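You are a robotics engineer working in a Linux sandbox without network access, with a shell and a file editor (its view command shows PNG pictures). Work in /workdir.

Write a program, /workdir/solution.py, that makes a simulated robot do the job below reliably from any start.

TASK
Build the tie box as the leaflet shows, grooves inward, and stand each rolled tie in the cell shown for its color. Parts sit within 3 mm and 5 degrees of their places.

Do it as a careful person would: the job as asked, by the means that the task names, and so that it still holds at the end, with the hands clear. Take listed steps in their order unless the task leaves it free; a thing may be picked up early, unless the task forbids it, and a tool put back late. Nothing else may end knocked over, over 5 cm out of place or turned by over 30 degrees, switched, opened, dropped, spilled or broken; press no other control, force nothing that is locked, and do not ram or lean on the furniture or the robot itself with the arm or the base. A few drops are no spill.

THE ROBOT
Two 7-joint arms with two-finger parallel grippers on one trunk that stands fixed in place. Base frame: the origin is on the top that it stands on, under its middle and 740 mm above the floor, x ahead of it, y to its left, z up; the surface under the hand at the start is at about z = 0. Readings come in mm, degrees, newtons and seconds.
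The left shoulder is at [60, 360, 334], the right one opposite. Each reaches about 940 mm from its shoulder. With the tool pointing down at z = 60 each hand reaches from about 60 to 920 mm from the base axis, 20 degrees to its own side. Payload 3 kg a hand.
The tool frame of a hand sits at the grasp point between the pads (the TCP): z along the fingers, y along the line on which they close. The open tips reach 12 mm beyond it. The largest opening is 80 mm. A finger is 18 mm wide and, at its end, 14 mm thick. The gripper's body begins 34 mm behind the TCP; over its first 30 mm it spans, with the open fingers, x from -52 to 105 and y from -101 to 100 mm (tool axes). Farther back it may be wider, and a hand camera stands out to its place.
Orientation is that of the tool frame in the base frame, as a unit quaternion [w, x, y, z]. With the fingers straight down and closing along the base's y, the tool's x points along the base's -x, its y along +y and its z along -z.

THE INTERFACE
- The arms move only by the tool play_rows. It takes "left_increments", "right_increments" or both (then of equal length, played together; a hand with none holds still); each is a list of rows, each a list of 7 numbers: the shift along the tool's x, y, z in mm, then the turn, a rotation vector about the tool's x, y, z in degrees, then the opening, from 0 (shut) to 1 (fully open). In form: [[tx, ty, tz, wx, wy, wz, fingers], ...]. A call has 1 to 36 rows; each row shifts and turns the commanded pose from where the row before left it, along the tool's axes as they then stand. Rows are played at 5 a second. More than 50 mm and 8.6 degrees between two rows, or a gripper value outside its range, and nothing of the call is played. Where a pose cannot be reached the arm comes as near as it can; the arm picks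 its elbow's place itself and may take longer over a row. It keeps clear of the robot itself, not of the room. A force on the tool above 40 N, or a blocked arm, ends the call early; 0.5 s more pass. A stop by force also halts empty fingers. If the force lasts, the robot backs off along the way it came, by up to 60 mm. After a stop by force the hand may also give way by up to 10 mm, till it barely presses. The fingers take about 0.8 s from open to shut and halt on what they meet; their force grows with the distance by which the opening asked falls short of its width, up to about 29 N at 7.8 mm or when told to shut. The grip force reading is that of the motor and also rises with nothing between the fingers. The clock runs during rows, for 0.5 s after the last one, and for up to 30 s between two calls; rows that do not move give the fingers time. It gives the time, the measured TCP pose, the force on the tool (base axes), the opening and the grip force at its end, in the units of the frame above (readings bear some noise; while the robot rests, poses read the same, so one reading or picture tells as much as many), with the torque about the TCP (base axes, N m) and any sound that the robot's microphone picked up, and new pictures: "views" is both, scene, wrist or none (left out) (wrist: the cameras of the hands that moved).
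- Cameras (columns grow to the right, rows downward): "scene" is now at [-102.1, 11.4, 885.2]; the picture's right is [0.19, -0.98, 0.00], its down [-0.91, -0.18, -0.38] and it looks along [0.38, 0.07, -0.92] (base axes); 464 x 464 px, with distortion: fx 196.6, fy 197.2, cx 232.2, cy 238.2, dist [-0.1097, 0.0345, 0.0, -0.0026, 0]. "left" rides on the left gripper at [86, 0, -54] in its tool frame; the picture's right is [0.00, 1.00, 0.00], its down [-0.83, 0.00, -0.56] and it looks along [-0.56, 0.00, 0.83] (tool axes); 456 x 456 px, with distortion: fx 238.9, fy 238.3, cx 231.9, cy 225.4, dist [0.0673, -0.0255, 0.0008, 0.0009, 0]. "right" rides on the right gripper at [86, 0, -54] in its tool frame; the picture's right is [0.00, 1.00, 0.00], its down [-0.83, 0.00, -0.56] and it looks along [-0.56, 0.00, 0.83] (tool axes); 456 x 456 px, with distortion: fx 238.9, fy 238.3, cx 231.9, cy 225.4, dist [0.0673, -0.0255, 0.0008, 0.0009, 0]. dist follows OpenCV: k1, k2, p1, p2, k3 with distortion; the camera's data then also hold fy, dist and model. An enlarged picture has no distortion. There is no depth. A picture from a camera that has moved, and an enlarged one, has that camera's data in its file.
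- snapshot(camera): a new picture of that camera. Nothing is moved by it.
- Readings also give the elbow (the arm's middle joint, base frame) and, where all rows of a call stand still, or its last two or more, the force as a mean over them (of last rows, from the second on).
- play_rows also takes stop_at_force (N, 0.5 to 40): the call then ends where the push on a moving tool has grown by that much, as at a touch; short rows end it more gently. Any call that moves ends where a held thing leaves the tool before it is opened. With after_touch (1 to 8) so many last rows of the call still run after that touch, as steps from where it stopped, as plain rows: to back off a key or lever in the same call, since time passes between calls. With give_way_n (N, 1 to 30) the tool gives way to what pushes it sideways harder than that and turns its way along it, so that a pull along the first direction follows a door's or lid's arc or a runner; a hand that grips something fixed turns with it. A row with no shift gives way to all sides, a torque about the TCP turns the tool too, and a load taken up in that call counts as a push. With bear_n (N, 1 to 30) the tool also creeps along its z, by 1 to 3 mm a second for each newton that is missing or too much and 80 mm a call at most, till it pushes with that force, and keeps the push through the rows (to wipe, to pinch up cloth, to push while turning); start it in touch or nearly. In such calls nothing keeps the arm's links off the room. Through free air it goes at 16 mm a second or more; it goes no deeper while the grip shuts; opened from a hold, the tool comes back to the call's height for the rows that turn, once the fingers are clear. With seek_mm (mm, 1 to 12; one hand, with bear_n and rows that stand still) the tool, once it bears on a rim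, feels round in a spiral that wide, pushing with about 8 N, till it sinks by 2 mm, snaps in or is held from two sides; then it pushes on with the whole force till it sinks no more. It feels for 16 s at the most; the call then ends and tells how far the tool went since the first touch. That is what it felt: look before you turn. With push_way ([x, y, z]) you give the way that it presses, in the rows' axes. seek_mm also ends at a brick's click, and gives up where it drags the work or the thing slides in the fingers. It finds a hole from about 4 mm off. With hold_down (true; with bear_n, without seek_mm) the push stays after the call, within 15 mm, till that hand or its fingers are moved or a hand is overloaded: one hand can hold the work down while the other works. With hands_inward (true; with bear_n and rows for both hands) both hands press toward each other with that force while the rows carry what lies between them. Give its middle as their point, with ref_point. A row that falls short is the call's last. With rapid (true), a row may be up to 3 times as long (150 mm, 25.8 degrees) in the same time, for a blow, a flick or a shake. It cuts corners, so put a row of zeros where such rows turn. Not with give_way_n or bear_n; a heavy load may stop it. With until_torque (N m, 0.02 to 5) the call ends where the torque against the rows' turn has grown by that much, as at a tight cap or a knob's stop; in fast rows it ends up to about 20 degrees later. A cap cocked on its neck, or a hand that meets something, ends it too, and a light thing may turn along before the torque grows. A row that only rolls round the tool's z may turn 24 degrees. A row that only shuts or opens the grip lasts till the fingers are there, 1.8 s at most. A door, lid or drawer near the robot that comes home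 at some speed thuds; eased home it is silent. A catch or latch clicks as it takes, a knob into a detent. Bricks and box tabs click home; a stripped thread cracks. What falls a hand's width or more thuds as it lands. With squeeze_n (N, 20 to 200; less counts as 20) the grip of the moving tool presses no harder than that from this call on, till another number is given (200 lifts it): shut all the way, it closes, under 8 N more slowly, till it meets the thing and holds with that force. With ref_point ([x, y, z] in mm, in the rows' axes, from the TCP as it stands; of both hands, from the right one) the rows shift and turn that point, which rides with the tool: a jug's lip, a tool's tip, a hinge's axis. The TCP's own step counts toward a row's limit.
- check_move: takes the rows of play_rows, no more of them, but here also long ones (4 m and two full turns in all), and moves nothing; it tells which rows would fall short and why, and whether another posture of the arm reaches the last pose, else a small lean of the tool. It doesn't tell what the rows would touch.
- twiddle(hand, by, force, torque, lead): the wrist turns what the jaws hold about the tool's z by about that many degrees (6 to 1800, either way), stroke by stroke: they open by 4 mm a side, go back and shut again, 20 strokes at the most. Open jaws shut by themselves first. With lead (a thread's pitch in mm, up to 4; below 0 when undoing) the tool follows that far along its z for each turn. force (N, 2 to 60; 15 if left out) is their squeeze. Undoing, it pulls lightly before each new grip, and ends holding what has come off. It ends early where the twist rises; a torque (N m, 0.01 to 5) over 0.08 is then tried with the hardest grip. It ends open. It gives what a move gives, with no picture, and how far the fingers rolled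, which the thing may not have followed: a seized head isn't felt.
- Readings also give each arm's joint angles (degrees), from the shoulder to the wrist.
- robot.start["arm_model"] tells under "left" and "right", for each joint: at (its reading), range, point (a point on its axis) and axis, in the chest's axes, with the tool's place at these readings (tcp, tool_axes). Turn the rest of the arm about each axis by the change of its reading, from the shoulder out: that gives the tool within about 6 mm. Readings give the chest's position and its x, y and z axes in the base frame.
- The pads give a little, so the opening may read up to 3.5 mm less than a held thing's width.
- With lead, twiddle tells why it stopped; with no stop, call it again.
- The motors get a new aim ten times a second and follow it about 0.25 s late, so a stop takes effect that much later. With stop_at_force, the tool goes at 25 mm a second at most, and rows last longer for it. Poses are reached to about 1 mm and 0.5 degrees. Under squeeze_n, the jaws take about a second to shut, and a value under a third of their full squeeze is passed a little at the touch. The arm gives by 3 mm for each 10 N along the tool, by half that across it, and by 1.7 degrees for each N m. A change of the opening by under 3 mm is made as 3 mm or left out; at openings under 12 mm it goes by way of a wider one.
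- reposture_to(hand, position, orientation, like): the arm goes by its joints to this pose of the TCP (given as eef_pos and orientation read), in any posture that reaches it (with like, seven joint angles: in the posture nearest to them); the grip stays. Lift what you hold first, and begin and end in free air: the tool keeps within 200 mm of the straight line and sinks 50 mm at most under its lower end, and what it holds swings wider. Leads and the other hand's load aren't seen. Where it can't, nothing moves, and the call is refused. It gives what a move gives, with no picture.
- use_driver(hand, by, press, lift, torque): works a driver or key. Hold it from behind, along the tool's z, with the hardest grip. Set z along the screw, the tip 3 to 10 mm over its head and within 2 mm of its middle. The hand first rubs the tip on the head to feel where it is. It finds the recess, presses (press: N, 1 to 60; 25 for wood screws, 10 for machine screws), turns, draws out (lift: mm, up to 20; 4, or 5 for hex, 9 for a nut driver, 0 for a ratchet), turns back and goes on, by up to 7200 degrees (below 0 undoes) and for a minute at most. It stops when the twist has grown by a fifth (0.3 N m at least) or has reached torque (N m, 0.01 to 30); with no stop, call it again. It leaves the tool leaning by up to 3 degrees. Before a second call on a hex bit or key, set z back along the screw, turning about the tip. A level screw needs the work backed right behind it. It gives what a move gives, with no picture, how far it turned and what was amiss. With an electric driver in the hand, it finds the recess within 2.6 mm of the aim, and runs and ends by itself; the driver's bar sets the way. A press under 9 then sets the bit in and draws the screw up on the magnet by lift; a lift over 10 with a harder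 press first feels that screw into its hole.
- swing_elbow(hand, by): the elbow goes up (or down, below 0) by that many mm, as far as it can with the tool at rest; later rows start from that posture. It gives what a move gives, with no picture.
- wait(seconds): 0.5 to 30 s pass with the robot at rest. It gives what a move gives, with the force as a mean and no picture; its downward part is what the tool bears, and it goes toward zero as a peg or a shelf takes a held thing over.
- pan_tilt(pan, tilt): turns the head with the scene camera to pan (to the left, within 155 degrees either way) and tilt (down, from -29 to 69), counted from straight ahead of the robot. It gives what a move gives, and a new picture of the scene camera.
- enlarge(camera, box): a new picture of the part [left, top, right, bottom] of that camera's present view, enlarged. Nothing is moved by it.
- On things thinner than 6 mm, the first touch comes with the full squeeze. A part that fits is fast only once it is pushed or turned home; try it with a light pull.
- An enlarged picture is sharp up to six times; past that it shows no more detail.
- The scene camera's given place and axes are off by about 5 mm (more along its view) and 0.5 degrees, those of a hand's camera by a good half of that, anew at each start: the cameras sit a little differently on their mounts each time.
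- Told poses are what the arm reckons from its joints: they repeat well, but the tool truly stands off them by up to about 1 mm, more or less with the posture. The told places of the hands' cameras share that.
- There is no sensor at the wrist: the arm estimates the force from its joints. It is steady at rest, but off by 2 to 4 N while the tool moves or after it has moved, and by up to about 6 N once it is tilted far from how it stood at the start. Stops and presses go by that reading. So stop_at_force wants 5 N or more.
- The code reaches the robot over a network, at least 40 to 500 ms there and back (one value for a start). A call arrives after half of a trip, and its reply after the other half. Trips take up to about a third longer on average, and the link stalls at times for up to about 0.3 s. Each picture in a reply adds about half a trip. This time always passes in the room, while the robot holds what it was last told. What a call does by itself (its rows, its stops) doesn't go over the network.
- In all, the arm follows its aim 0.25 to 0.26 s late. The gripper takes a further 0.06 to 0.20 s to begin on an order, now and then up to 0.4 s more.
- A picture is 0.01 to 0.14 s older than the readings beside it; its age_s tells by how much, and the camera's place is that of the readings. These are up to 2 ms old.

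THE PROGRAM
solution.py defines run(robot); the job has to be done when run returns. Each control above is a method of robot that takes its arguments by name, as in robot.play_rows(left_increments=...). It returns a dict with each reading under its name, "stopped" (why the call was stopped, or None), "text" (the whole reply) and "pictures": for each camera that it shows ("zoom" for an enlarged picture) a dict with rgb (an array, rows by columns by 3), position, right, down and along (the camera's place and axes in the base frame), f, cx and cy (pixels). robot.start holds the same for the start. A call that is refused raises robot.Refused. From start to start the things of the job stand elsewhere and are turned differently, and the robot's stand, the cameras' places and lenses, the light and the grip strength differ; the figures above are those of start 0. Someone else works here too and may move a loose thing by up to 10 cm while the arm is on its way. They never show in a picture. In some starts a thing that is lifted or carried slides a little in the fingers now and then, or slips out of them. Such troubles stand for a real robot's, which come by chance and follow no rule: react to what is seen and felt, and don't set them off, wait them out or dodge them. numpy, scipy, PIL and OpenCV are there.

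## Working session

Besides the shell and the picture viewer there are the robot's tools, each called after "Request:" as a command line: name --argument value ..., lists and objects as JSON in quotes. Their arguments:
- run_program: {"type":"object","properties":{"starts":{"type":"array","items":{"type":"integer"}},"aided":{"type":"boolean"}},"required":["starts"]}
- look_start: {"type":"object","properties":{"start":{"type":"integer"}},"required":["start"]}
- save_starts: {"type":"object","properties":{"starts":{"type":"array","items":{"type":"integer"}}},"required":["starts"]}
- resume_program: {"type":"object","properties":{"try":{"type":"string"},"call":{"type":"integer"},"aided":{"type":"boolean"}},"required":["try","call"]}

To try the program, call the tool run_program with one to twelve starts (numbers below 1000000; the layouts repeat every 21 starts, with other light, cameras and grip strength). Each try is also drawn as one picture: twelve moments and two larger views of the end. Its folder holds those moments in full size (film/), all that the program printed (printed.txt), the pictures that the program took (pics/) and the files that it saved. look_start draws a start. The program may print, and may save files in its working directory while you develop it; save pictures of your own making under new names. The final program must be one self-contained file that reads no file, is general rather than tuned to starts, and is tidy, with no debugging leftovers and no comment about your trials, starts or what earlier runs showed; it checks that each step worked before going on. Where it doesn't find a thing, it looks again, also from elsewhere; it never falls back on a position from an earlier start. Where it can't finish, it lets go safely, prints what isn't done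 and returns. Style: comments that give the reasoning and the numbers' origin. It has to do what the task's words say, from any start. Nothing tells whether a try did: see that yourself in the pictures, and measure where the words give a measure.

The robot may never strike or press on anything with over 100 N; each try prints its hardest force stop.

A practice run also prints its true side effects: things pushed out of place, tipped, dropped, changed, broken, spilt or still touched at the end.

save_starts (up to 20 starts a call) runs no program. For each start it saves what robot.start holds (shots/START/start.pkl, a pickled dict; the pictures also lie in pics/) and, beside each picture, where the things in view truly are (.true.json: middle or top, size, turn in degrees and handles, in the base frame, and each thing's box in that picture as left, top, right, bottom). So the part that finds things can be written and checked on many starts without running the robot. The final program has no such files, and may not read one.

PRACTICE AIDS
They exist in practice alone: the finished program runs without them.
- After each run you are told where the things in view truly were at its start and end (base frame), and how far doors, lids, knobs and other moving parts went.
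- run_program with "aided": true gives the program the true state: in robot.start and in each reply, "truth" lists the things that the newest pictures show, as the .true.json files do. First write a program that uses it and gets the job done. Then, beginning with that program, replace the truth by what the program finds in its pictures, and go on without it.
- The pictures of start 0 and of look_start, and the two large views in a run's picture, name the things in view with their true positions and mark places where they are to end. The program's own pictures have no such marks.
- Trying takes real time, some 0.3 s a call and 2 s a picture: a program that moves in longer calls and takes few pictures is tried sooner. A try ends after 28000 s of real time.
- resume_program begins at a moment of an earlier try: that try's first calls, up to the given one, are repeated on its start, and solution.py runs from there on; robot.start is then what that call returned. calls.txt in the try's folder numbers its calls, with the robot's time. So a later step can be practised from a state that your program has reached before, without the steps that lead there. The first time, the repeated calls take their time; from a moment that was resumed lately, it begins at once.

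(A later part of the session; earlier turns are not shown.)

```bash
cd /workdir && cat dev/log.py dev/main.py dev/mkresume.py; cat tmp/g.sh; ls; ls runs 2>/dev/null | tail -20; ls -d */034_start45*
```

```text
import pickle, time, traceback
np.set_printoptions(precision=2, suppress=True, linewidth=220)
LOG = open('log.txt', 'w')
def log(*a):
    print(*a, file=LOG, flush=True)
class Spy:
    def __init__(self, robot):
        self._r, self.start, self.Refused, self.n, self.pic = robot, robot.start, robot.Refused, 0, 0
    def __getattr__(self, name):
        f = getattr(self._r, name)
        def call(**k):
            self.n += 1
            try:
                r = f(**k)
            except self._r.Refused as e:
                log(f'#{self.n} {name} REFUSED', str(e)[:200], np.array(k.get('like', 0))); raise
            if name == 'reposture_to':
                q = np.array(r[k['hand'] + '_joint angles'])
                log(f'#{self.n} t{r["t"]:.0f} rep {k["hand"][0]}', np.array(k['position']).round(), q.round(), 'OFF %.1f' % np.abs(q - k['like']).max() if np.abs(q - k['like']).max() > 2 else '', r['stopped'] or '')
            elif name == 'play_rows':
                h = 'left' if 'left_increments' in k else 'right'; rows = np.array(k[h + '_increments'])
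                log(f'#{self.n} t{r["t"]:.0f} rows {h[0]} {len(rows)}', np.array(r[h + '_eef_pos']), 'F', np.array(r[h + '_wrist_force']), 'T', np.array(r[h + '_torque']), 'w', r[h + '_width'], 
                    *[l[:160] for l in r['text'].split('\n') if not re.match(r'[\w ,]+: [\[\d-]', l) and l.strip() and 'as was asked' not in l][:3], 'STOP' * bool(r['stopped']))
            elif name == 'wait':
                pass
            elif name == 'enlarge':
                log(f'#{self.n} pic', k['camera'], k['box'])
            return r
        return call

_shoot=Lookout.shoot
STATES=open('states.pkl','wb')
def _sh(self,hand=None,points=None):
    p=_shoot(self,hand,points)
    pickle.dump(dict(call=self.robot.n,hand=hand and hand.name,pose=p.pose,told=p.told,spheres=p.spheres,screens=[(s.pose,s.half,s.radius,m) for s,m in p.screens],
        things=[(t.name,t.pose,t.place,t.seat) for t in self.things],hands=[(h.pose,h.q,h.width,h.held and h.held.name,h.in_hand) for h in self.hands],gripped=[h.gripped for h in self.hands]),STATES); STATES.flush()
    return p
Lookout.shoot=_sh
_cal=calibrate
def calibrate(camera,pictures,base,*a):
    r,v=_cal(camera,pictures,base,*a); n=len(v)*6
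    log('CAL',camera.name,v[0],'base',base.pose[:3,3],round(yaw_of(base.pose),2),'px',np.median(np.abs(r.fun[:-n])).round(3),len(r.fun),'own',np.abs(v[2:]).max(0))

# ---- snapshots of the whole state, for resuming
import io, zlib, base64
SHAPES={'post':POST,'base':BASE,'rack':RACK,'leaflet':LEAFLET,'can':CAN,**BOARDS,**TIES}
SNAPS=open('snaps.pkl','wb')
class _P(pickle.Pickler):
    def persistent_id(s,o):
        if isinstance(o,Spy): return ('robot',)
        if isinstance(o,Shape): return next((('shape',k) for k,v in SHAPES.items() if v is o),None)
        if isinstance(o,np.ndarray) and o.ndim==3 and o.shape[0]>400: return ('img',o.shape)
        if isinstance(o,type) and o.__name__ in globals() and globals()[o.__name__] is o: return ('class',o.__name__)
    def reducer_override(s,o):
        if type(o).__name__ in ('Thing','Hand','Arm','Camera','Picture','Solid'): return (object.__new__,(type(o),),o.__dict__)
        return NotImplemented
def snap(job,what):
    b=io.BytesIO(); _P(b,4).dump((job.__dict__,)); pickle.dump((job.robot.n,what,zlib.compress(b.getvalue())),SNAPS); SNAPS.flush(); log('SNAP',job.robot.n,what)
def unsnap(blob,robot):
    class U(pickle.Unpickler):
        def persistent_load(s,p):
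            return robot if p[0]=='robot' else SHAPES[p[1]] if p[0]=='shape' else globals()[p[1]] if p[0]=='class' else np.zeros(p[1],np.float32)
    job=Job.__new__(Job); job.__dict__.update(U(io.BytesIO(zlib.decompress(blob))).load()[0]); return job
def _wrap(name):
    f=getattr(Job,name)
    def g(self,*a):
        snap(self,name); return f(self,*a)
    setattr(Job,name,g)
_wrap('advance'); _wrap('free_hands')


_run=run
def run(robot):
    _run(Spy(robot))
import sys,pickle,base64
sys.path.insert(0,'/workdir/dev')
from replay import Run
run,call=sys.argv[1],int(sys.argv[2]); body=sys.argv[3] if len(sys.argv)>3 else None
f=open(f'/workdir/runs/{run}/snaps.pkl','rb')
while True:
    n,what,blob=pickle.load(f)
    if n==call: break
body=body or ('job.free_hands(); job.follow_leads(); job.inspect(); ' if what=='free_hands' else '')+'job.build()'
old=''
if run<'031':
    g=[Run(run).green(n).tolist() for n in('left','right','scene')]
    old=f'''
    for c,g in zip([h.camera for h in job.hands]+[job.scene],{g}): c.green=np.array(g); c.view.green=None
    job.room=[Solid(s.pose,s.half,s.radius) for s in job.room]; job.kept_free=[Solid(s.pose,s.half,s.radius) for s in job.kept_free]'''
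open('/workdir/dev/resume.py','w').write(f'''
BLOB={base64.b85encode(blob)!r}
def run(robot):
    robot=Spy(robot); robot.n={call}; job=unsnap(base64.b85decode(BLOB),robot){old}
    try:
        {body}
    except Exception as e:
        log(traceback.format_exc()); print('FAILED',repr(e))
''')
print(what,len(blob))
#!/bin/sh
grep -E '=====|DROPPED|^FALLEN |MISSED|FLIPPED|handed|^down|shoved|Trouble:|REFUSED|short by|blocked|limit|SLID' /workdir/runs/$1/log.txt | sed 's/array//g; s/np.float64//g; s/  */ /g; s/\. / /g; s/=====/=/; s/<run_path>.//' | cut -c1-${2:-150}
build.sh
dev
pics
runs
shots
solution.py
src
start0
tmp
033_start44
033_start46
033_start49
033_start51
033_start56
033_start58
033_start59
033_start61
034_start42
034_start43
034_start45
034_start47
034_start48
034_start50
034_start52
034_start53
034_start54
034_start55
034_start57
034_start60
runs/034_start45
```

```bash
cd /workdir && cat src/d_things.py src/f_plan.py
```

```text
# ---------------------------------------------------------------------------------------------- the things

def loop(points):
    """The edges of a closed polygon."""
    points = np.asarray(points, float)
    return np.stack([points, np.roll(points, -1, 0)], 1)


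def prism(outline, axis, low, high):
    """The edges of an outline that is drawn out along an axis."""
    ends = [np.insert(np.array(outline, float), axis, at, 1) for at in (low, high)]
    return np.vstack([loop(ends[0]), loop(ends[1]), np.stack(ends, 1)])


def rectangle(half_x, half_y, notches=(), depth=0):
    """A rectangle round the origin, with notches 6 mm wide in its +y side."""
    cuts = [(x + dx, half_y - dy) for x in sorted(notches, reverse=True) for dx, dy in ((3, 0), (3, depth), (-3, depth), (-3, 0))]
    return np.array([(-half_x, -half_y), (half_x, -half_y), (half_x, half_y), *cuts, (-half_x, half_y)], float)


def flat(outline, z):
    return loop(np.insert(np.array(outline, float), 2, z, 1))


def circle(radius, count=24):
    return radius * rot(2, np.arange(count) * 360 / count)[:, :2, 0]


def lattice(xs, ys, zs):
    return np.array(list(itertools.product(xs, ys, zs)), float)


class Shape:
    """What a kind of thing looks like, in its own frame: z up from the middle of its foot.

    hull: the solids that a hand must avoid.  blocks: finer ones that tell which of its own edges are hidden.
    marks: (colour, weight, points); points in it should show its colour, those round it (weight < 0) should not.
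    """

    def __init__(self, hull, edges, marks=(), blocks=None, turns=(0,)):
        self.hull, self.edges, self.marks, self.blocks, self.turns = hull, edges, marks, blocks or hull, turns
        self.half = hull[0].half
        self.height = 2 * self.half[2]
        self.size = norm(edges[..., :2]).max()
        self.thickness, self.round, self.long = 2 * self.half[1], bool(hull[0].radius), self.half[0] > 30
        self.middle = frame((0, 0, self.half[2]))

    def resting(self, R):
        """The pose on the table, with the middle over the origin, after quarter turns R."""
        return frame((0, 0, np.abs(R[2]) @ self.half), R) @ inv(self.middle)

    def outline(self, eye):
        """The shape with only those of its edges that bound it as it is seen from a point in its own frame."""
        middles = self.edges.mean(1)
        aside = np.cross(middles - eye, self.edges[:, 1] - middles)
        hits = [np.isfinite(self.hull[0].entry(eye, middles + mm * aside / norm(aside)[:, None], 0)) for mm in (.05, -.05)]
        return Shape(self.hull, self.edges[~(hits[0] & hits[1])])

    def turned_over(self, pose, R):
        """The pose after a turn R about the middle."""
        return pose @ self.middle @ frame(R=R) @ inv(self.middle)


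def board(length, thickness, height, colour, edges):
    along = np.linspace(-length / 2 + 5, length / 2 - 5, 12)
    marks = [(colour, 1, lattice(along, [0], [height - 4])), (colour, -.3, lattice([-length / 2 - 12, length / 2 + 12], [0], [height - 4]))]
    return Shape([block((-length / 2, length / 2), (-thickness / 2, thickness / 2), (0, height))], edges, marks)


def wall(length, grooves):
    return board(length, 9, 50, 'red wood', prism(rectangle(length / 2, 4.5, grooves, 3), 2, 0, 50))


def divider(length, slots, way):
    """Its slots reach half way through, from the top (way 1) or from below (way -1)."""
    return board(length, 5, 46, 'pale wood', prism(rectangle(length / 2, 23, slots, 23) * (1, way) + (0, 23), 1, -2.5, 2.5))


def cylinder(radius, height, marks):
    return Shape([block((-radius, radius), (-radius, radius), (0, height), radius)],
                 np.vstack([flat(circle(radius), 0), flat(circle(radius), height)]), marks)


def core(radius, zs):
    return np.array([(x, y, z) for x, y in [(0, 0), *circle(radius, 8)] for z in zs])


def ring(outline, zs):
    return np.array([(x, y, z) for x, y in outline for z in zs])


# The kit's sizes, measured in close pictures.  Every groove, slot and socket is 1 mm wider than what goes into it.
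FLOOR = 18                   # top of the base
PEG = np.array([108.5, 73])  # the pegs stand at the four mirror images of this point; the walls run between them
PITCH = 71                   # from one cell to the next
PEGS = lattice((-1, 1), (-1, 1), [0])[:, :2] * PEG
PLATE = lattice(range(-28, 29, 4), [-87], [FLOOR + 1])    # the brass plate marks the front

POST = Shape(
    [block((-12, 12), (-12, 12), (0, 60))],
    prism([(-12, -12), (12, -12), (12, -5), (6, -5), (6, 5), (12, 5), (12, 12), (5, 12), (5, 6), (-5, 6), (-5, 12), (-12, 12)], 2, 0, 60),
    [('post', 1, core(7, (6, 30, 54))), ('post', -.7, ring(circle(28, 12), (6, 54)))],
    [block(xs, ys, (0, 60)) for xs, ys in (((-12, 6), (-12, 6)), ((-12, 12), (-12, -5)), ((-12, -5), (-12, 12)), ((5, 12), (5, 12)))])
POST_END_FOR_END = rot(2, 90) @ rot(0, 180)    # leaves its grooves where they were
BOARDS = {'long wall': wall(204, (-PITCH / 2, PITCH / 2)), 'short wall': wall(133, (0,)),
          'long divider': divider(213, (-PITCH / 2, PITCH / 2), 1), 'cross divider': divider(142, (0,), -1)}
TIES = {colour: cylinder(26, 75, [(colour, 1, core(18, (10, 40, 70))), (colour, -.7, ring(circle(40, 12), (10, 70)))])
        for colour in ('red', 'blue', 'yellow', 'green', 'purple', 'white')}
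BASE = Shape(
    [block((-126.5, 126.5), (-91, 91), (0, FLOOR))] + [block((x - 4, x + 4), (y - 4, y + 4), (0, 32)) for x, y in PEGS],
    np.vstack([flat(rectangle(126.4, 90.8), FLOOR - .4), flat(rectangle(103, 67.5), FLOOR + 1)]),
    [('dark wood', .5, np.vstack([lattice(range(-90, 91, 12), (-76, 76), [FLOOR]), lattice((-119, -112, 112, 119), range(-56, 57, 12), [FLOOR])])),
     ('felt', .5, lattice(range(-96, 97, 16), range(-60, 61, 15), [FLOOR])),
     ('dark wood', -.5, np.vstack([lattice(range(-120, 121, 12), (-104, -58, 58, 104), [FLOOR]), lattice((-140, -94, 94, 140), range(-56, 57, 12), [FLOOR])]))],
    turns=range(-180, 0, 4))

# The rack holds the boards side by side, 36 mm apart and 8 mm over the table.
RACKED = [(name, upright(0, 36 * (i - 3), 8)) for i, name in enumerate(
    ['cross divider'] * 2 + ['short wall'] * 2 + ['long divider'] + ['long wall'] * 2)]
RACK = Shape([block((-42, 42), (-131, 131), (0, 22))], np.vstack([apply(T, BOARDS[name].edges) for name, T in RACKED]),
             [(colour, weight / 7, apply(T, points)) for name, T in RACKED for colour, weight, points in BOARDS[name].marks],
             [BOARDS[name].hull[0].moved(T) for name, T in RACKED] + [block((-42, 42), (-131, 131), (0, 22))], range(-180, 180, 4))

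# The leaflet is an A3 sheet that leans back by 30 degrees; SHEET leads from its frame to that of its face.
SHEET = frame((0, 0, 1), rot(0, 60))
LEAFLET = Shape(
    [block((-220, 220), (0, 305), (-6, 6)).moved(T @ SHEET) for T in (np.eye(4), upright(0, 300, 0, 180))],
    apply(SHEET, np.vstack([flat(rectangle(212, 149) + (0, 149), 0), flat(rectangle(48, 34.5) + (102, 45), 0)])),
    [('white', 1, apply(SHEET, lattice((-200, -170, -30, 0, 30, 170, 200), (10, 40, 70), [0]))),
     ('white', -.6, lattice(range(-200, 201, 25), [-14], [0])), ('white', -.4, apply(SHEET, lattice((-228, 228), (10, 40, 70), [0])))],
    [block((-213, 213), (0, 300), (-6, 0)).moved(SHEET)], range(-130, -49, 4))
PLAN = SHEET @ frame((102, 45, 0))    # the view from above, drawn at a scale of 0.38
PLAN_SCALE = 0.38

# The spray can is no part of the job, but it is tall and as yellow as one of the ties.
CAN = cylinder(28, 210, [('yellow', .7, core(14, (15, 55, 95, 135))), ('teal', .6, core(14, (185,))),
                         ('yellow', -.3, ring(circle(48, 12), (15, 95)))])

LOOSE = {**{colour + ' tie': (shape, 1) for colour, shape in TIES.items()}, 'corner post': (POST, 4)}    # shape and number
KIT = {**LOOSE, **{name: (shape, [other for other, _ in RACKED].count(name)) for name, shape in BOARDS.items()}}


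class Thing:
    def __init__(self, name, shape, pose):
        self.name, self.shape, self.pose = name, shape, pose
        self.place = None     # once it is in the box: where it should be, in the base's frame
        self.seat = None      # and where it was seen to be

    @property
    def solids(self):
        return [solid.moved(self.pose) for solid in self.shape.hull]

    @property
    def fallen(self):
        return tilt_of(self.pose) > 6

    @property
    def spot(self):
        return (self.pose @ self.shape.middle)[:2, 3]

    def corners(self, margin=0):
        """The corners of a box round it, with a margin at the sides."""
        points, grow = self.shape.edges.reshape(-1, 3), margin * (1 - np.abs(self.pose[2, :3]))
        return apply(self.pose, lattice(*np.c_[points.min(0) - grow, points.max(0) + grow]))


def together(things, origin):
    """One shape for things that stand together, in the frame `origin`."""
    parts = [(thing.shape, inv(origin) @ thing.pose) for thing in things]
    return Shape([solid.moved(T) for shape, T in parts for solid in shape.hull],
                 np.vstack([apply(T, shape.edges) for shape, T in parts]),
                 [(colour, weight / len(parts), apply(T, points)) for shape, T in parts for colour, weight, points in shape.marks],
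                 [solid.moved(T) for shape, T in parts for solid in shape.blocks], range(-180, 180, 4))


# ---------------------------------------------------------------------------------------------- planning

LET_GO = 6               # how much wider than a part the jaws open to leave it
HANDOVER_OPENING = 26    # leaves 8 mm to each side of a board that the other hand holds
HANDS_APART = 82         # along that board, which leaves 36 mm between the grippers


def turned(T, angles):
    return [T @ upright(0, 0, 0, angle) for angle in angles]


def same_poses(shape, pose):
    """The poses in which the part looks and serves the same as in this one."""
    if shape.round:
        return turned(pose, range(0, 360, 15))
    return turned(pose, (0, 180) if shape.half[1] < 3 else (0,))    # dividers have no inner side


def most_like(shape, pose, other):
    """The one of them that is turned most like the other pose."""
    return min(same_poses(shape, pose), key=lambda same: norm(difference(other, same)[3:]))


@functools.cache
def grips(shape):
    """Ways to hold a part, best first: (cost, pose of the tool in the part's frame).

    The hand may lean about the line on which it closes, so the pads still lie flat; that lets it reach beside
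    the mast and close to its own shoulder.  At a positive lean the camera's side is the higher one.
    """
    found = []
    for lean in 0, 10, 20, 30, 40, 50, -10, -18:
        cost = abs(lean) * (.8 if lean > 0 else 1.5) + max(lean - 30, 0)
        # A board creeps between the pads unless they lie on it with all their corners.
        height = shape.height - (10 if shape.long else 9 - 6 * np.sin(np.radians(abs(lean))))
        if shape.round:
            places = [(0, 0, 0)]
        elif shape is POST:
            places = [(0, 0, yaw) for yaw in range(0, 360, 90)]
        else:
            # A board's end is measured best straight below the camera, and has to be in its view.
            below = (rot(1, lean) @ CAMERA)[0]
            ends = np.arange(86, 30, -14)
            places = [(.4 * abs(end - below) + .5 * max(abs(shape.half[0] - end) - 20, 0), side * (end - shape.half[0]), 90 - 90 * side)
                      for end in np.r_[ends, ends[0] + 14] for side in (1, -1)
                      if (end * np.cos(np.radians(lean)) < CAMERA[0] + 1 if lean >= 0 else end < 80)]
        found += [(cost + more, frame((x, 0, height), rot(2, yaw) @ FINGERS_DOWN @ rot(1, lean))) for more, x, yaw in places]
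    return sorted((grip for grip in found if (shape.hull[0].distance(apply(grip[1], GRIPPER[:, :3])) > GRIPPER[:, 3]).all()),
                  key=lambda grip: grip[0])


def rescue_grips(shape):
    """More ways to hold a part, for one that has fallen.

    A board that leans is taken by its faces, askew if need be, and swings into line as the jaws shut.  One that lies
    is taken by its edges, where that leaves room for the other hand to take it over.
    A post or tie is taken from the side and turned about the line on which the jaws close.  The gripper clears the
    table at leans from -45 to 74 degrees, so one grip serves for a quarter turn; the last ones only lay it down anew.
    """
    if not shape.long:
        top = shape.height - 13
        return [(cost, frame((0, 0, height), rot(2, yaw) @ FINGERS_DOWN @ rot(1, lean)) @ frame((0, 0, -5 if shape is POST else -1)))
                for cost, lean, height in ((20, 68, top), (30, 62, top), (30, -40, top), (40, -45, top), (50, 74, top), (40, 45, top),
                                           (170, 90, shape.half[2]), (170, -90, shape.half[2]), (180, 90, 10), (180, -90, 10),
                                           (190, 115, 13), (190, 138, 13), (190, -112, 13))
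                for yaw in range(0, 360, 360 if shape.round else 90)]
    found, last = [], shape.half[0] - 12
    for x, yaw, lean in itertools.product(np.linspace(-last, last, round(last / 8)), (0, 180), (0, -15, 15, 30)):
        cost, R = 20 + abs(lean) + abs(x) / 5, rot(2, yaw) @ rot(1, lean)
        found += [(cost + abs(roll) + 3 * up, frame((x, 0, shape.height - 9 + up), rot(0, roll + 180) @ R))
                  for roll in (0, -25, 25) for up in (0, 11)]
        if HANDS_APART - abs(x) < last:
            found += [(cost + 30, frame((x, face * (13.7 + abs(lean) / 12 - shape.half[1]), shape.half[2]), rot(0, 90 * face) @ R))
                      for face in (1, -1)]
    return found


def span(shape, grip):
    """The part's width between the pads."""
    return 2 * np.abs(grip[:3, 1]).round() @ shape.half


def by_edges(shape, grip):
    return shape.long and span(shape, grip) > shape.thickness


def opening(shape, grip):
    """How far the jaws open to take a part; the boards stand too close in the rack for more."""
    askew = np.sqrt(max(1 - np.abs(grip[:3, 1]).max() ** 2, 0))
    return span(shape, grip) + (7 if span(shape, grip) < 10 else 14) + 26 * askew


def load_spheres(shape, pose):
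    """Spheres that hold a part at that pose."""
    radius = max(13, shape.half[1] * 1.25)
    xs = np.linspace(-1, 1, int(shape.half[0] / 10) + 1) * (shape.half[0] - 8) if shape.long else [0]
    centres = apply(pose, lattice(xs, [0], np.linspace(radius - 4, shape.height + 4 - radius, 3)))
    return np.c_[centres, np.full(len(centres), radius)]


def best_way(space, shape, pose, grip, limit, lift=None):
    """The best way down to a part at that pose, or at one that serves the same, followed by that pose."""
    lift = lift or (shape.height + 14 if shape.long else 55)    # a board has to clear the tops of the others
    best = np.inf, None, None, pose
    for same in same_poses(shape, pose):
        best = min(best, (*space.way_down(same @ grip, lift, min(limit, best[0])), same), key=lambda way: way[0])
    return best


class Move:
    """A plan to carry a part: the hand, its grip, the poses from and to, and the ways down to both."""

    def __init__(self, cost=np.inf, hand=None, grip=None, source=None, target=None, pick=None, place=None):
        self.cost, self.hand, self.grip, self.source, self.target = cost, hand, grip, source, target
        self.pick, self.place = pick, place


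class Table:
    """What stands where, and how the arms can get at it."""

    def __init__(self, hands):
        self.hands = hands
        self.things = []
        self.room = []         # the walls
        self.kept_free = []    # spots where a hand will need room, so that nothing should be put down near them

    def other(self, hand):
        return self.hands[1 - self.hands.index(hand)]

    def solids(self, *but):
        return [solid for thing in self.things if thing not in but for solid in thing.solids]

    def hiders(self, *but):
        """The same with what the hands hold."""
        return self.solids(*but) + [solid.moved(hand.pose @ hand.in_hand) for hand in self.hands
                                    if hand.held and hand.held not in but for solid in hand.held.shape.hull]

    def space(self, hand, width, but=(), load=None, other=None):
        """The space for one arm while the other stands at rest, or as the spheres `other` tell."""
        idle = self.other(hand)
        top = block((-300, 1000), (-1000, 1000), (-50, 0))
        return Space(hand.arm, self.hiders(hand.held, *but) + [top], MAST + idle.arm.preserve() + self.room,
                     idle.spheres(idle.rest) if other is None else other, width, load)

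    def plan(self, thing, targets, but=()):
        """The best move of the thing to each of the targets, as if the things `but` were not there."""
        shape, moves = thing.shape, [Move() for _ in targets]
        for hand in self.hands:
            for cost, grip in grips(shape):
                if cost + 5 >= max(move.cost for move in moves):
                    break
                taking, leaving = (self.space(hand, width, [thing, *but]) for width in (opening(shape, grip), span(shape, grip) + LET_GO))
                pick = best_way(taking, shape, thing.pose, grip, max(move.cost for move in moves) - cost)
                for i, target in enumerate(targets):
                    if cost + pick[0] + 5 < moves[i].cost:
                        place = best_way(leaving, shape, target, grip, moves[i].cost - cost - pick[0],
                                         92 if shape.round else 72 if shape.long else 55)
                        if cost + pick[0] + place[0] < moves[i].cost:
                            moves[i] = Move(cost + pick[0] + place[0], hand, grip, pick[3], place[3], pick[1:3], place[1:3])
        return moves

    def approach(self, grasps, width, but, lift=55, shift=(0, 0, 0)):
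        """The easiest of the tool poses `grasps`, given as (cost, pose), from which the arm can go on by `shift`.

        Returns the hand (or None), the pose and the way down to it.
        """
        best = np.inf, None, None, (None, None)
        for hand in self.hands:
            space = self.space(hand, width, but)
            for cost, grasp in grasps:
                if cost + 5 < best[0]:
                    more, *way = space.way_down(grasp, lift, best[0] - cost)
                    if cost + more < best[0]:
                        path = hand.arm.follow(way[0], [frame(share * np.array(shift)) @ grasp for share in (0, .33, .67, 1)])
                        if hand.arm.slack(path).min() > 0 and space.arm_gap(path).min() > ARM_GAP:
                            best = cost + more, hand, grasp, way
        return best[1:]


# The leaflet's steps 2 to 6: the places in the base's frame, all with the grooves inward.
STEPS = [
    ('corner post', [upright(x * PEG[0], y * PEG[1], FLOOR, yaw) for x, y, yaw in ((-1, -1, 0), (1, -1, 90), (1, 1, 180), (-1, 1, 270))]),
    ('long wall', [upright(0, -PEG[1], FLOOR, 0), upright(0, PEG[1], FLOOR, 180)]),
    ('short wall', [upright(PEG[0], 0, FLOOR, 90), upright(-PEG[0], 0, FLOOR, 270)]),
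    ('long divider', [upright(0, 0, FLOOR)]),
    ('cross divider', [upright(x * PITCH / 2, 0, FLOOR, 90) for x in (-1, 1)])]
# Steps 7 and 8: the back row of cells, then the front row.
CELLS = [upright(x * PITCH, y * PITCH / 2, FLOOR) for y in (1, -1) for x in (-1, 0, 1)]
```

```bash
cd /workdir && ls runs/034_start45 runs/034_start45/pics | head -20; ls runs/034_start45/pics | wc -l; grep -n 'SNAP' runs/034_start45/log.txt | tail -4; awk '/SNAP 4[23]/,0' runs/034_start45/log.txt | head -110 | cut -c1-190
```

```text
runs/034_start45:
calls.txt
film.png
log.txt
printed.txt
snaps.pkl
solution.py
0
531:SNAP 354 free_hands
566:SNAP 388 advance
645:SNAP 433 advance
668:SNAP 444 free_hands
SNAP 433 advance
===== short wall left 92 lean 0 [19.5  0.  40. ] [108.5   0. ] [ -95.   13.   70.  153.  150.  -25. -158.] [ 48.  -4.  -9. 160.  -1.  24.  37.]
#434 t666 rows l 2 [340.  167.5 234.1] F [ 1.4 -0.5 -1.7] T [0.06 0.16 0.37] w 15.1 left joints allow a turn about the tool's z of: [180.0, -200.0] 
#435 t668 rep l [455. 208. 188.] [ -4.  -9.  23. 154.  39.  33. -78.]  
#436 t670 rep l [469. 450. 139.] [ -39.    2.   36.  153.   95.    4. -119.] OFF 11.3 
#437 t673 rep l [270. 502. 112.] [ -98.   14.   74.  154.  147.  -26. -154.] OFF 4.5 
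#439 pic left [0, 0, 456, 456]
rack 0.9520255863539445 [-0.83  0.01  0.   -0.    0.   -0.08]
#440 pic left [69, 0, 393, 324]
  locate short wall 0.98 True [251.2  494.39] [ 0.01 -0.03 -0.03]
#441 t676 rows l 1 [269.7 500.7 111.6] F [ 1.1 -0.7 -0.8] T [-0.02  0.05 -0.08] w 15.1 left joints allow a turn about the tool's z of: [80.0, -290.0] 
#442 t680 rows l 4 [269.7 501.6  48.6] F [ 0.5 -0.4 -1.2] T [-0.19  0.03 -0.05] w 15.1 left joints allow a turn about the tool's z of: [110.0, -290.0] 
#443 t681 rows l 2 [269.6 501.6  48.6] F [ 0.7 -0.9 -1.2] T [-0.16  0.02 -0.06] w 9.1 left joints allow a turn about the tool's z of: [110.0, -290.0] 
gripped 9.1 [-0.26  0.37 -0.6   0.13 -0.09 -0.08] [ 0.7 -0.9 -1.2]
#444 t682 rows l 4 [270.  501.2 107.1] F [ 1.3 -0.6 -0.7] T [ 0.04  0.13 -0.08] w 0.0 left joints allow a turn about the tool's z of: [80.0, -290.0] stopped in row 4 (left hand): the held th
TROUBLE Traceback (most recent call last):
  File "solution.py", line 625, in move
    self.check_stop()
    ~~~~~~~~~~~~~~~^^
  File "solution.py", line 639, in check_stop
    raise Trouble(f'the {self.name} arm was stopped: {self.stopped}')
<run_path>.Trouble: the left arm was stopped: stopped in row 4 (left hand): the held thing left the tool; the commanded pose is now the measured one

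SNAP 444 free_hands
DROPPED short wall [269.9 501.3 107.1]
#447 t687 rows l 2 [269.9 501.3 107. ] F [ 2.  -0.1 -0.9] T [ 0.03  0.23 -0.12] w 13.0 left joints allow a turn about the tool's z of: [80.0, -290.0] 
#448 t688 rows l 1 [270.2 501.4 124.4] F [ 1.6 -2.7 -0.8] T [ 0.08  0.02 -0.02] w 13.0 left joints allow a turn about the tool's z of: [70.0, -290.0] 
#449 t691 rep l [324. 691. 170.] [-87.  -8.  37. 156.  86.  24. -90.] OFF 3.2 
#450 t694 rep l [185. 594. 247.] [-74. -28.  -1. 159.  19.  76. -19.] OFF 2.6 
#452 pic left [110, 0, 429, 319]
#453 t698 rep l [350. 561. 247.] [-47.  -7.  15. 138.  -4.  81. -56.] OFF 5.3 
#455 pic left [108, 0, 429, 321]
FALLEN? short wall [251.37 494.51] 0.15 [252.58 492.99] tilt 7
#456 t705 rep l [415. 575. 247.] [-46.   3.  16. 126.  -4.  83. -53.] OFF 10.9 
#458 pic left [110, 0, 430, 320]
#459 t709 rep l [249. 607. 247.] [-65. -22.  -0. 154.  24.  72. -13.] OFF 2.9 
#461 pic left [110, 0, 430, 320]
FALLEN? short wall [316. 508.] 0.12 [252.85 493.83] tilt 166
#462 t716 rep l [245. 607. 247.] [-65. -22.  -1. 154.  24.  73. -14.]  
#464 pic left [110, 0, 430, 320]
#465 t720 rep l [411. 575. 247.] [-44.   2.  14. 127.  -4.  83. -53.] OFF 2.8 
#467 pic left [108, 0, 429, 321]
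FALLEN? short wall [312. 508.] 0.13 [252.99 493.47] tilt 169
#468 t727 rep l [411. 575. 247.] [-44.   2.  14. 127.  -4.  83. -53.] OFF 2.9 
#470 pic left [108, 0, 429, 321]
#471 t731 rep l [245. 607. 247.] [-64. -22.  -2. 154.  23.  72. -13.] OFF 3.3 
#473 pic left [109, 0, 429, 320]
FALLEN? short wall [312. 508.] 0.11 [256.03 494.97] tilt 151
#474 t738 rep l [245. 607. 247.] [-64. -22.  -2. 154.  23.  72. -13.] OFF 3.4 
#476 pic left [109, 0, 429, 320]
#477 t742 rep l [411. 575. 247.] [-42.   2.  13. 126.  -4.  83. -53.]  
#479 pic left [109, 0, 429, 320]
FALLEN? short wall [312. 508.] 0.12 [257.35 491.18] tilt 154
#480 t749 rep l [411. 575. 247.] [-42.   3.  13. 126.  -4.  83. -53.]  
#482 pic left [109, 0, 429, 320]
#483 t753 rep l [245. 607. 247.] [-65. -22.  -1. 154.  24.  72. -13.] OFF 2.5 
#485 pic left [108, 0, 428, 320]
FALLEN? short wall [312. 508.] 0.13 [252.21 494.5 ] tilt 168
#486 t759 rep l [245. 607. 247.] [-65. -22.  -1. 154.  23.  72. -13.] OFF 2.5 
#488 pic left [108, 0, 428, 320]
#489 t763 rep l [411. 575. 247.] [-43.   3.  14. 126.  -4.  83. -53.] OFF 2.3 
#491 pic left [109, 0, 429, 320]
FALLEN? short wall [312. 508.] 0.12 [255.43 490.13] tilt 153
#492 t770 rep l [411. 575. 247.] [-43.   3.  14. 126.  -4.  83. -53.] OFF 2.2 
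#494 pic left [109, 0, 429, 320]
#495 t774 rep l [245. 607. 247.] [-65. -22.  -1. 154.  24.  72. -13.] OFF 2.4 
#497 pic left [109, 0, 428, 319]
FALLEN? short wall [312. 508.] 0.12 [254.32 491.34] tilt 155
#498 t781 rep l [245. 607. 247.] [-65. -22.  -1. 154.  23.  72. -14.] OFF 2.4 
#500 pic left [109, 0, 428, 319]
#501 t785 rep l [411. 575. 247.] [-43.   2.  14. 126.  -4.  83. -53.] OFF 2.3 
#503 pic left [110, 0, 430, 320]
FALLEN? short wall [312. 508.] 0.13 [255.   492.46] tilt 4
#504 t791 rep l [411. 575. 247.] [-43.   2.  14. 127.  -4.  83. -53.] OFF 2.3 
#506 pic left [110, 0, 430, 320]
#507 t796 rep l [245. 607. 247.] [-65. -22.  -1. 154.  24.  72. -13.] OFF 2.3 
#509 pic left [109, 0, 429, 320]
FALLEN? short wall [312. 508.] 0.12 [257.88 491.78] tilt 152
#510 t802 rep l [245. 607. 247.] [-65. -22.  -1. 154.  24.  72. -13.] OFF 2.3 
#512 pic left [109, 0, 429, 320]
#513 t806 rep l [411. 575. 247.] [-43.   3.  14. 126.  -5.  83. -53.] OFF 2.5 
#515 pic left [108, 0, 428, 320]
FALLEN? short wall [312. 508.] 0.12 [250.65 490.94] tilt 5
#516 t814 rep l [411. 575. 247.] [-43.   2.  14. 127.  -4.  83. -53.] OFF 2.4 
#518 pic left [108, 0, 428, 320]
#519 t818 rep l [245. 607. 247.] [-65. -22.  -1. 154.  24.  72. -13.] OFF 2.5 
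#521 pic left [109, 0, 429, 320]
FALLEN? short wall [312. 508.] 0.12 [256.6  491.08] tilt 152
#522 t824 rep l [245. 607. 247.] [-65. -22.  -1. 154.  24.  72. -13.] OFF 2.5 
#524 pic left [109, 0, 429, 320]
#525 t829 rep l [411. 575. 247.] [-43.   2.  13. 127.  -4.  83. -53.] OFF 2.1 
#527 pic left [109, 0, 430, 321]
FALLEN? short wall [312. 508.] 0.13 [255.07 492.45] tilt 177
#528 t836 rep l [411. 575. 247.] [-43.   3.  14. 126.  -4.  83. -53.] OFF 2.2 
#530 pic left [109, 0, 429, 320]
#531 t840 rep l [245. 607. 247.] [-65. -22.  -1. 154.  24.  72. -13.] OFF 2.4 
#533 pic left [109, 0, 428, 319]
FALLEN? short wall [312. 508.] 0.11 [249.51 494.08] tilt 15
#534 t847 rep l [245. 607. 247.] [-65. -22.  -1. 154.  23.  72. -14.] OFF 2.5 
#536 pic left [109, 0, 428, 319]
#537 t851 rep l [411. 575. 247.] [-43.   3.  14. 126.  -4.  83. -53.] OFF 2.3 
#539 pic left [108, 0, 428, 320]
FALLEN? short wall [312. 508.] 0.11 [249.04 491.18] tilt 8
#540 t858 rep l [411. 575. 247.] [-43.   3.  14. 126.  -4.  83. -53.] OFF 2.3 
#542 pic left [109, 0, 429, 320]
#543 t862 rep l [245. 607. 247.] [-64. -22.  -3. 154.  23.  72. -13.] OFF 3.7 
#545 pic left [109, 0, 429, 320]
FALLEN? short wall [312. 508.] 0.13 [253.86 491.97] tilt 176
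#546 t869 rep l [245. 607. 247.] [-64. -22.  -2. 154.  23.  72. -13.] OFF 3.7 
#548 pic left [109, 0, 429, 320]ls: cannot access 'runs/034_start45/pics': No such file or directory
ls: cannot access 'runs/034_start45/pics': No such file or directory
```

```bash
cd /workdir && cat dev/replay.py; cat src/b_arm.py | sed -n 150,354p
```

```text
import sys,glob,pickle,builtins; sys.path.insert(0,'/workdir/dev')
builtins.log=print
from util import *; from truth import *; from draw import *
SH={'corner post':POST,'base':BASE,'rack':RACK,'leaflet':LEAFLET,'spray can':CAN,**BOARDS,**{c+' tie':s for c,s in TIES.items()}}
class R: pass
class Run:
    def __init__(s,run):
        s.dir=f'/workdir/runs/{run}'; s.st={}; f=open(s.dir+'/states.pkl','rb')
        fs=sorted(glob.glob(s.dir+'/pics/*zoom.png'),key=lambda f:int(f.split('/')[-1].split('_')[0]))
        ds=[]
        while True:
            try: ds.append(pickle.load(f))
            except EOFError: break
        for fn,d in zip(fs[len(fs)-len(ds):] if len(fs)>=len(ds) else fs,ds):
            d['file']=fn; s.st[d['call']]=d
        s.start=start(0)
    @functools.cache
    def green(s,name):
        r=R(); r.start={'pictures':{name:load(glob.glob(s.dir+f'/pics/000_{name}.png')[0])}}; return Camera(r,name).green
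    def at(s,call):
        d=s.st[call]; r=R(); r.start=s.start; j=Job(r); p=Picture(load(d['file']),green=s.green(d['hand'] or 'scene')); p.pose=d['pose']; p.told=d['told']; p.spheres=d['spheres']
        p.screens=[(Solid(a,b,c),m) for a,b,c,m in d['screens']]
        for n,T,place,seat in d['things']:
            t=Thing(n,SH[n],T); t.place,t.seat=place,seat; j.things.append(t)
            if n in('base','rack','leaflet'): setattr(j,n,t)
        hand=None
        for h,(T,q,w,held,ih) in zip(j.hands,d['hands']):
            h.pose,h.q,h.width,h.in_hand=T,q,w,ih
            if held: h.held=Thing(held,SH[held],T@ih)
            if h.name==d['hand']: hand=h
        for h,g in zip(j.hands,d.get('gripped',[])): h.gripped=g
        return j,hand,p
def show(j,h,p,scale=2):
    ts=[j.base]+j.seated()
    if h and h.held: h.held.pose=h.pose@h.in_hand; ts.append(h.held)
    return draw(p,ts,scale)
import io,zlib
def snapshot(run,call=None):
    """the job as it was at a SNAP line (the last one by default)"""
    f=open(f'/workdir/runs/{run}/snaps.pkl','rb')
    while True:
        try: n,what,blob=pickle.load(f)
        except EOFError: break
        if n==call: break
    S={'post':POST,'base':BASE,'rack':RACK,'leaflet':LEAFLET,'can':CAN,**BOARDS,**TIES}
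    class U(pickle.Unpickler):
        def persistent_load(s,p): return None if p[0]=='robot' else S[p[1]] if p[0]=='shape' else globals()[p[1]] if p[0]=='class' else np.zeros(p[1],np.float32)
    j=Job.__new__(Job); j.__dict__.update(U(io.BytesIO(zlib.decompress(blob))).load()[0]); return j
def topview(j,extra=(),s=.55):
    im=np.full((int(900*s),int(1500*s),3),255,np.uint8); px=lambda p:np.c_[(800-p[:,1])*s,(760-p[:,0])*s].astype(np.int32)
    for solid,c in [(x,(0,0,0)) for x in j.solids()+j.room]+[(x,(200,0,0)) for x in MAST[:3]+j.hands[0].arm.foot()+j.hands[1].arm.foot()]+[(x,(0,0,255)) for x in extra]:
        if solid.radius: P=np.array([(*(np.sign(c_)*(solid.half[:2]-solid.radius)+c_*solid.radius),z*solid.half[2]) for c_ in circle(1,16) for z in(-1,1)])
        else: P=lattice(*[(-h,h) for h in solid.half])
        cv2.polylines(im,[cv2.convexHull(px(apply(solid.pose,P)))],True,c,1)
    return im
        if not len(others):
            return np.full(q.shape[:-1], 1e3)
        joints = np.abs(q[..., None, :6] - others[:, :6]).max(-1) / 8
        D = self.tool(q)[..., None, :3, :] - self.tool(others)[:, :3]
        tool = np.maximum(norm(D[..., 3]) / 20, np.abs(D[..., :3]).max((-1, -2)) / np.radians(25))
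        return np.minimum(joints, tool).min(-1)


# The scene camera's mast: a drum, a platform on it, and a pole that leans back by 11 degrees.
MAST = [block((-48, 48), (-48, 48), (0, 60), 48), block((-36, 36), (-36, 36), (0, 88), 20),
        block((-110, 74), (-23, 23), (86, 106)),
        block((-17, 17), (-17, 17), (0, 800), 12).moved(frame((-2, 0, 104), rot(1, -11)))]

# The arms keep away from the camera's head, from the mast's back, and from heights that no camera has looked at.
OUT_OF_BOUNDS = [block((-190, -50), (-60, 60), (820, 1500)), block((-1000, -110), (-5, 5), (0, 1500)),
                 block((-2000, 2000), (-2000, 2000), (930, 1500))]

ARM_GAP = 12     # least distance of the arm from anything; its spheres are good to about half of that
HAND_GAP = 1.5   # least distance of the fingers from what stands beside the thing that they take


class Space:
    """Tells how freely one arm can stand and move among the things, with what its hand holds."""

    def __init__(self, arm, things, body, other_arm, width, load=None):
        self.arm, self.things, self.body, self.other_arm = arm, things, body, other_arm
        self.hand, self.shunned = hand_spheres(width), arm.refused
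        self.load = np.zeros((0, 4)) if load is None else load

    @staticmethod
    def gap(centres, radii, solids):
        """The least distance of the spheres from the solids; beyond 45 mm it does not matter."""
        gaps = np.full(centres.shape[:-2], 1e3)
        low, high = (centres - radii[:, None]).reshape(-1, 3).min(0), (centres + radii[:, None]).reshape(-1, 3).max(0)
        middles, extents = np.array([solid.middle for solid in solids]), np.array([solid.extent for solid in solids])
        for solid in itertools.compress(solids, norm(np.maximum(np.abs(middles - middles.clip(low, high)) - extents, 0)) < 45):
            gaps = np.minimum(gaps, (solid.distance(centres) - radii).min(-1))
        return gaps

    @staticmethod
    def sphere_gap(centres, radii, others, other_radii):
        squares = ((centres ** 2).sum(-1)[..., None] + (others ** 2).sum(-1)[..., None, :]
                   - 2 * centres @ np.swapaxes(others, -1, -2))
        return (np.sqrt(np.abs(squares)) - radii[:, None] - other_radii).min((-1, -2))

    def tool_spheres(self, T, with_load):
        spheres = np.vstack([self.hand, self.load]) if with_load else self.hand
        return spheres[:, :3] @ np.swapaxes(T[..., :3, :3], -1, -2) + T[..., None, :3, 3], spheres[:, 3]

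    def hand_gap(self, T, with_load=True):
        """Distance of the hand at the pose or poses T from the things on the table."""
        return self.gap(*self.tool_spheres(T, with_load), self.things)

    def arm_gap(self, q):
        """Distance of the links from everything, and of the hand from the robot itself."""
        links = self.arm.link_centres(q)
        hand, hand_radii = self.tool_spheres(self.arm.tool(q), True)
        moving = slice(SHOULDER_SPHERES.stop, None)
        outer = np.concatenate([links[..., OUTER_SPHERES, :], hand], -2)
        outer_radii = np.r_[LINK_RADII[OUTER_SPHERES], hand_radii]
        whole, whole_radii = np.concatenate([links, hand], -2), np.r_[LINK_RADII + BERTHS, hand_radii + 10]
        return np.min([
            self.gap(links[..., moving, :], LINK_RADII[moving], self.things + self.body),
            self.gap(hand, hand_radii, self.body) + 6,    # the hand's shape is known better
            self.gap(outer, outer_radii, self.arm.foot()) - 10,    # the robot keeps the arm about that much farther from itself
            self.sphere_gap(outer, outer_radii, links[..., INNER_SPHERES, :], LINK_RADII[INNER_SPHERES]) - 14,
            self.sphere_gap(hand, hand_radii, links[..., 12:17, :], LINK_RADII[12:17]) + 10,
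            self.sphere_gap(whole, whole_radii, self.other_arm[:, :3], self.other_arm[:, 3]),
            ARM_GAP + 100 * (self.arm.unlike(q, self.shunned) - 1)], axis=0)

    def best_postures(self, T, count, near=None, limit=np.inf):
        """Up to `count` clearly different, clear postures for the tool pose T, with their costs under `limit`, best first."""
        q = self.arm.postures(T)
        cost = self.arm.strain(q)
        if near is not None and len(q):
            cost = cost + 0.1 * np.abs(q - near).max(1)
        order = np.argsort(cost)[:min(np.sum(cost < limit), 60)]
        q, cost = q[order], cost[order]
        if len(q):
            gap = self.arm_gap(q)
            cost = np.where(gap > ARM_GAP, cost + 1.5 * np.maximum(35 - gap, 0), np.inf)
        chosen = []
        for i in np.argsort(cost):
            if cost[i] < limit and len(chosen) < count and all(np.abs(q[i] - c).max() > 15 for _, c in chosen):
                chosen.append((cost[i], q[i]))
        return chosen

    def way_down(self, T, lift, limit=np.inf):
        """How to come to the tool pose T along a line from `lift` higher up: (cost, posture there, pose there).

        The line is as steep as the pads' plane allows, or else it runs along the fingers.
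        The cost is infinite if neither is possible at less than `limit`.
        """
        best = np.inf, None, None
        if T[2, 2] > -.2 or self.hand_gap(T, with_load=False) < HAND_GAP:
            return best
        steepest = (0, 0, 1) - T[2, 1] * T[:3, 1]
        for penalty, way in (0, steepest / max(steepest[2], .7)), (20, -T[:3, 2] / max(-T[2, 2], .7)):
            line = np.array([frame(way * lift * share) @ T for share in (1, .66, .33, 0)])
            gap = self.hand_gap(line, with_load=False).min()
            penalty += 3 * max(10 - gap, 0) + 60 * abs(T[2, 1])
            if gap < HAND_GAP or penalty > limit or self.gap(*self.tool_spheres(line, False), self.body).min() + 6 < ARM_GAP:
                continue
            for least, q in self.best_postures(line[0], 3, None, limit - penalty):
                path = np.vstack([q, self.arm.follow(q, line[1:])]) if least + penalty < limit else np.nan
                if np.isfinite(path).all() and self.arm.slack(path).min() > 3:
                    arm_gap = self.arm_gap(path).min()
                    cost = self.arm.strain(path).max() + 1.5 * max(35 - arm_gap, 0) + penalty
                    if arm_gap > ARM_GAP and cost < limit:
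                        best, limit = (cost, q, line[0]), cost
            if best[1] is not None or T[2, 2] < -.999:
                break
        return best

    def free_line(self, a, b, arm_gap, hand_gap):
        q = np.linspace(a, b, int(np.abs(b - a).max() / 1.5) + 2)
        return all(self.hand_gap(self.arm.tool(part)).min() > hand_gap and self.arm_gap(part).min() > arm_gap
                   for part in (q[::6], q))

    def arc(self, start, goal, height, inward):
        """Postures that lead the tool round the shoulder, with its lowest point at `height` or more.

        The arc is drawn in by the share `inward` at its middle.  Points of it that the arm cannot reach are left out.
        """
        tools = self.arm.tool(np.array([start, goal]))
        centres, radii = self.tool_spheres(tools, True)
        lows = (centres[..., 2] - radii).min(1)
        a, b = (tools[:, :2, 3] - self.arm.shoulder[:2]) @ (1, 1j)
        path = [start]
        for share in np.linspace(0, 1, int(max(np.abs(goal - start).max() / 35, abs(b - a) / 140)) + 2):
            even = start + share * (goal - start)
            T = self.arm.tool(even)
            centres, radii = self.tool_spheres(T, True)
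            at = a * (b / a) ** share * (1 - inward * np.sin(np.pi * share))
            T[:2, 3] = self.arm.shoulder[:2] + (at.real, at.imag)
            T[2, 3] += max(height, np.interp(share, (0, 1), lows)) - (centres[:, 2] - radii).min()
            q = self.arm.postures(T, 1.5)
            q = q[np.argsort(norm(q - even) + norm(q - path[-1]))[:30]]
            if len(q) and norm(q[0] - even) < 90 and (0 < share < 1 or norm(T[:3, 3] - tools[:, :3, 3]).min() > 10):
                path.append(q[np.argmin(np.arange(len(q)) + 3 * np.maximum(30 - self.arm_gap(q), 0))])
        return path[1:] + [goal]

    def route(self, start, goal):
        """Postures from start to goal between which all joints can turn evenly without touching anything, or None.

        A part is carried just high enough to clear the ties, so that it does not fall far if it slips.
        """
        ends = np.array([start, goal])
        self.shunned = self.shunned[self.arm.unlike(self.shunned, ends) > 1.3]
        room = np.array([self.arm_gap(ends).min(), self.hand_gap(self.arm.tool(ends)).min()]) - 4
        for margins in (25, 25), (ARM_GAP, 10):
            def free(a, b):
                return self.free_line(a, b, *np.minimum(room, margins))

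            if not len(self.load) and free(start, goal):
                return [goal]
            for height, inward in itertools.product((85, 115, 160, 230, 320), (0, .15, -.15, .3, -.4)):
                path = self.arc(start, goal, height, inward)
                if all(map(free, [start] + path, path)):
                    return path
            path = self.detour(start, goal, free)
            if path:
                return path
        return None

    def route_back(self, trail, goal):
        """A route that first leaves a narrow place the way the arm came, as far as that is still free."""
        back = [b for _, b in itertools.takewhile(lambda ends: self.free_line(*ends, 5, 5), zip(trail[::-1], trail[-2::-1]))]
        onward = back and self.route(back[-1], goal)
        return onward and back + onward

    def detour(self, start, goal, free):
        """Grows a tree of postures from either end till they meet; stepping aside means mostly going up and over.

        The first branches lead the tool straight away, since chance hardly finds the way out of a narrow place.
        """
        random = np.random.default_rng(0)
        trees = [[[start]], [[goal]]]
        for tree, way in itertools.product(trees, np.vstack([(0, 0, 1), ring(circle(1, 8), (0, .7))])):
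            branch = tree[0]
            for q in self.arm.follow(branch[0], [frame(way * mm) @ self.arm.tool(branch[0]) for mm in (40, 80, 130, 190)]):
                if not (self.arm.slack(q).min() > 3 and free(branch[-1], q)):
                    break
                branch = branch + [q]
                tree.append(branch)
        for attempt in range(1500):
            tree, other = trees[attempt % 2], trees[1 - attempt % 2]
            spread = 10 + attempt / 15
            aim = start + random.random() * (goal - start) + spread * random.normal((0, -.5, 0, -1, 0, 1.2, 0), 1)
            aim = np.clip(aim, self.arm.limits[:, 0] + 8, self.arm.limits[:, 1] - 8)
            aim[3] = max(aim[3], 80)    # with a straighter elbow the joints tell the force on the tool poorly
            branch = min(tree, key=lambda path: norm(path[-1] - aim))
            aim = branch[-1] + (aim - branch[-1]) * min(1, random.choice((8, 20, 45)) / np.abs(aim - branch[-1]).max())
            if not free(branch[-1], aim):
                continue
            tree.append(branch + [aim])
            meeting = min(other, key=lambda path: norm(path[-1] - aim))
            if free(aim, meeting[-1]):
                path = (tree[-1] + meeting[::-1])[::-1 if attempt % 2 else 1]
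                short = [0]
                while short[-1] < len(path) - 1:
                    short.append(next(j for j in range(len(path) - 1, short[-1], -1)
                                      if j == short[-1] + 1 or free(path[short[-1]], path[j])))
                return [path[j] for j in short[1:]]
        return None
```

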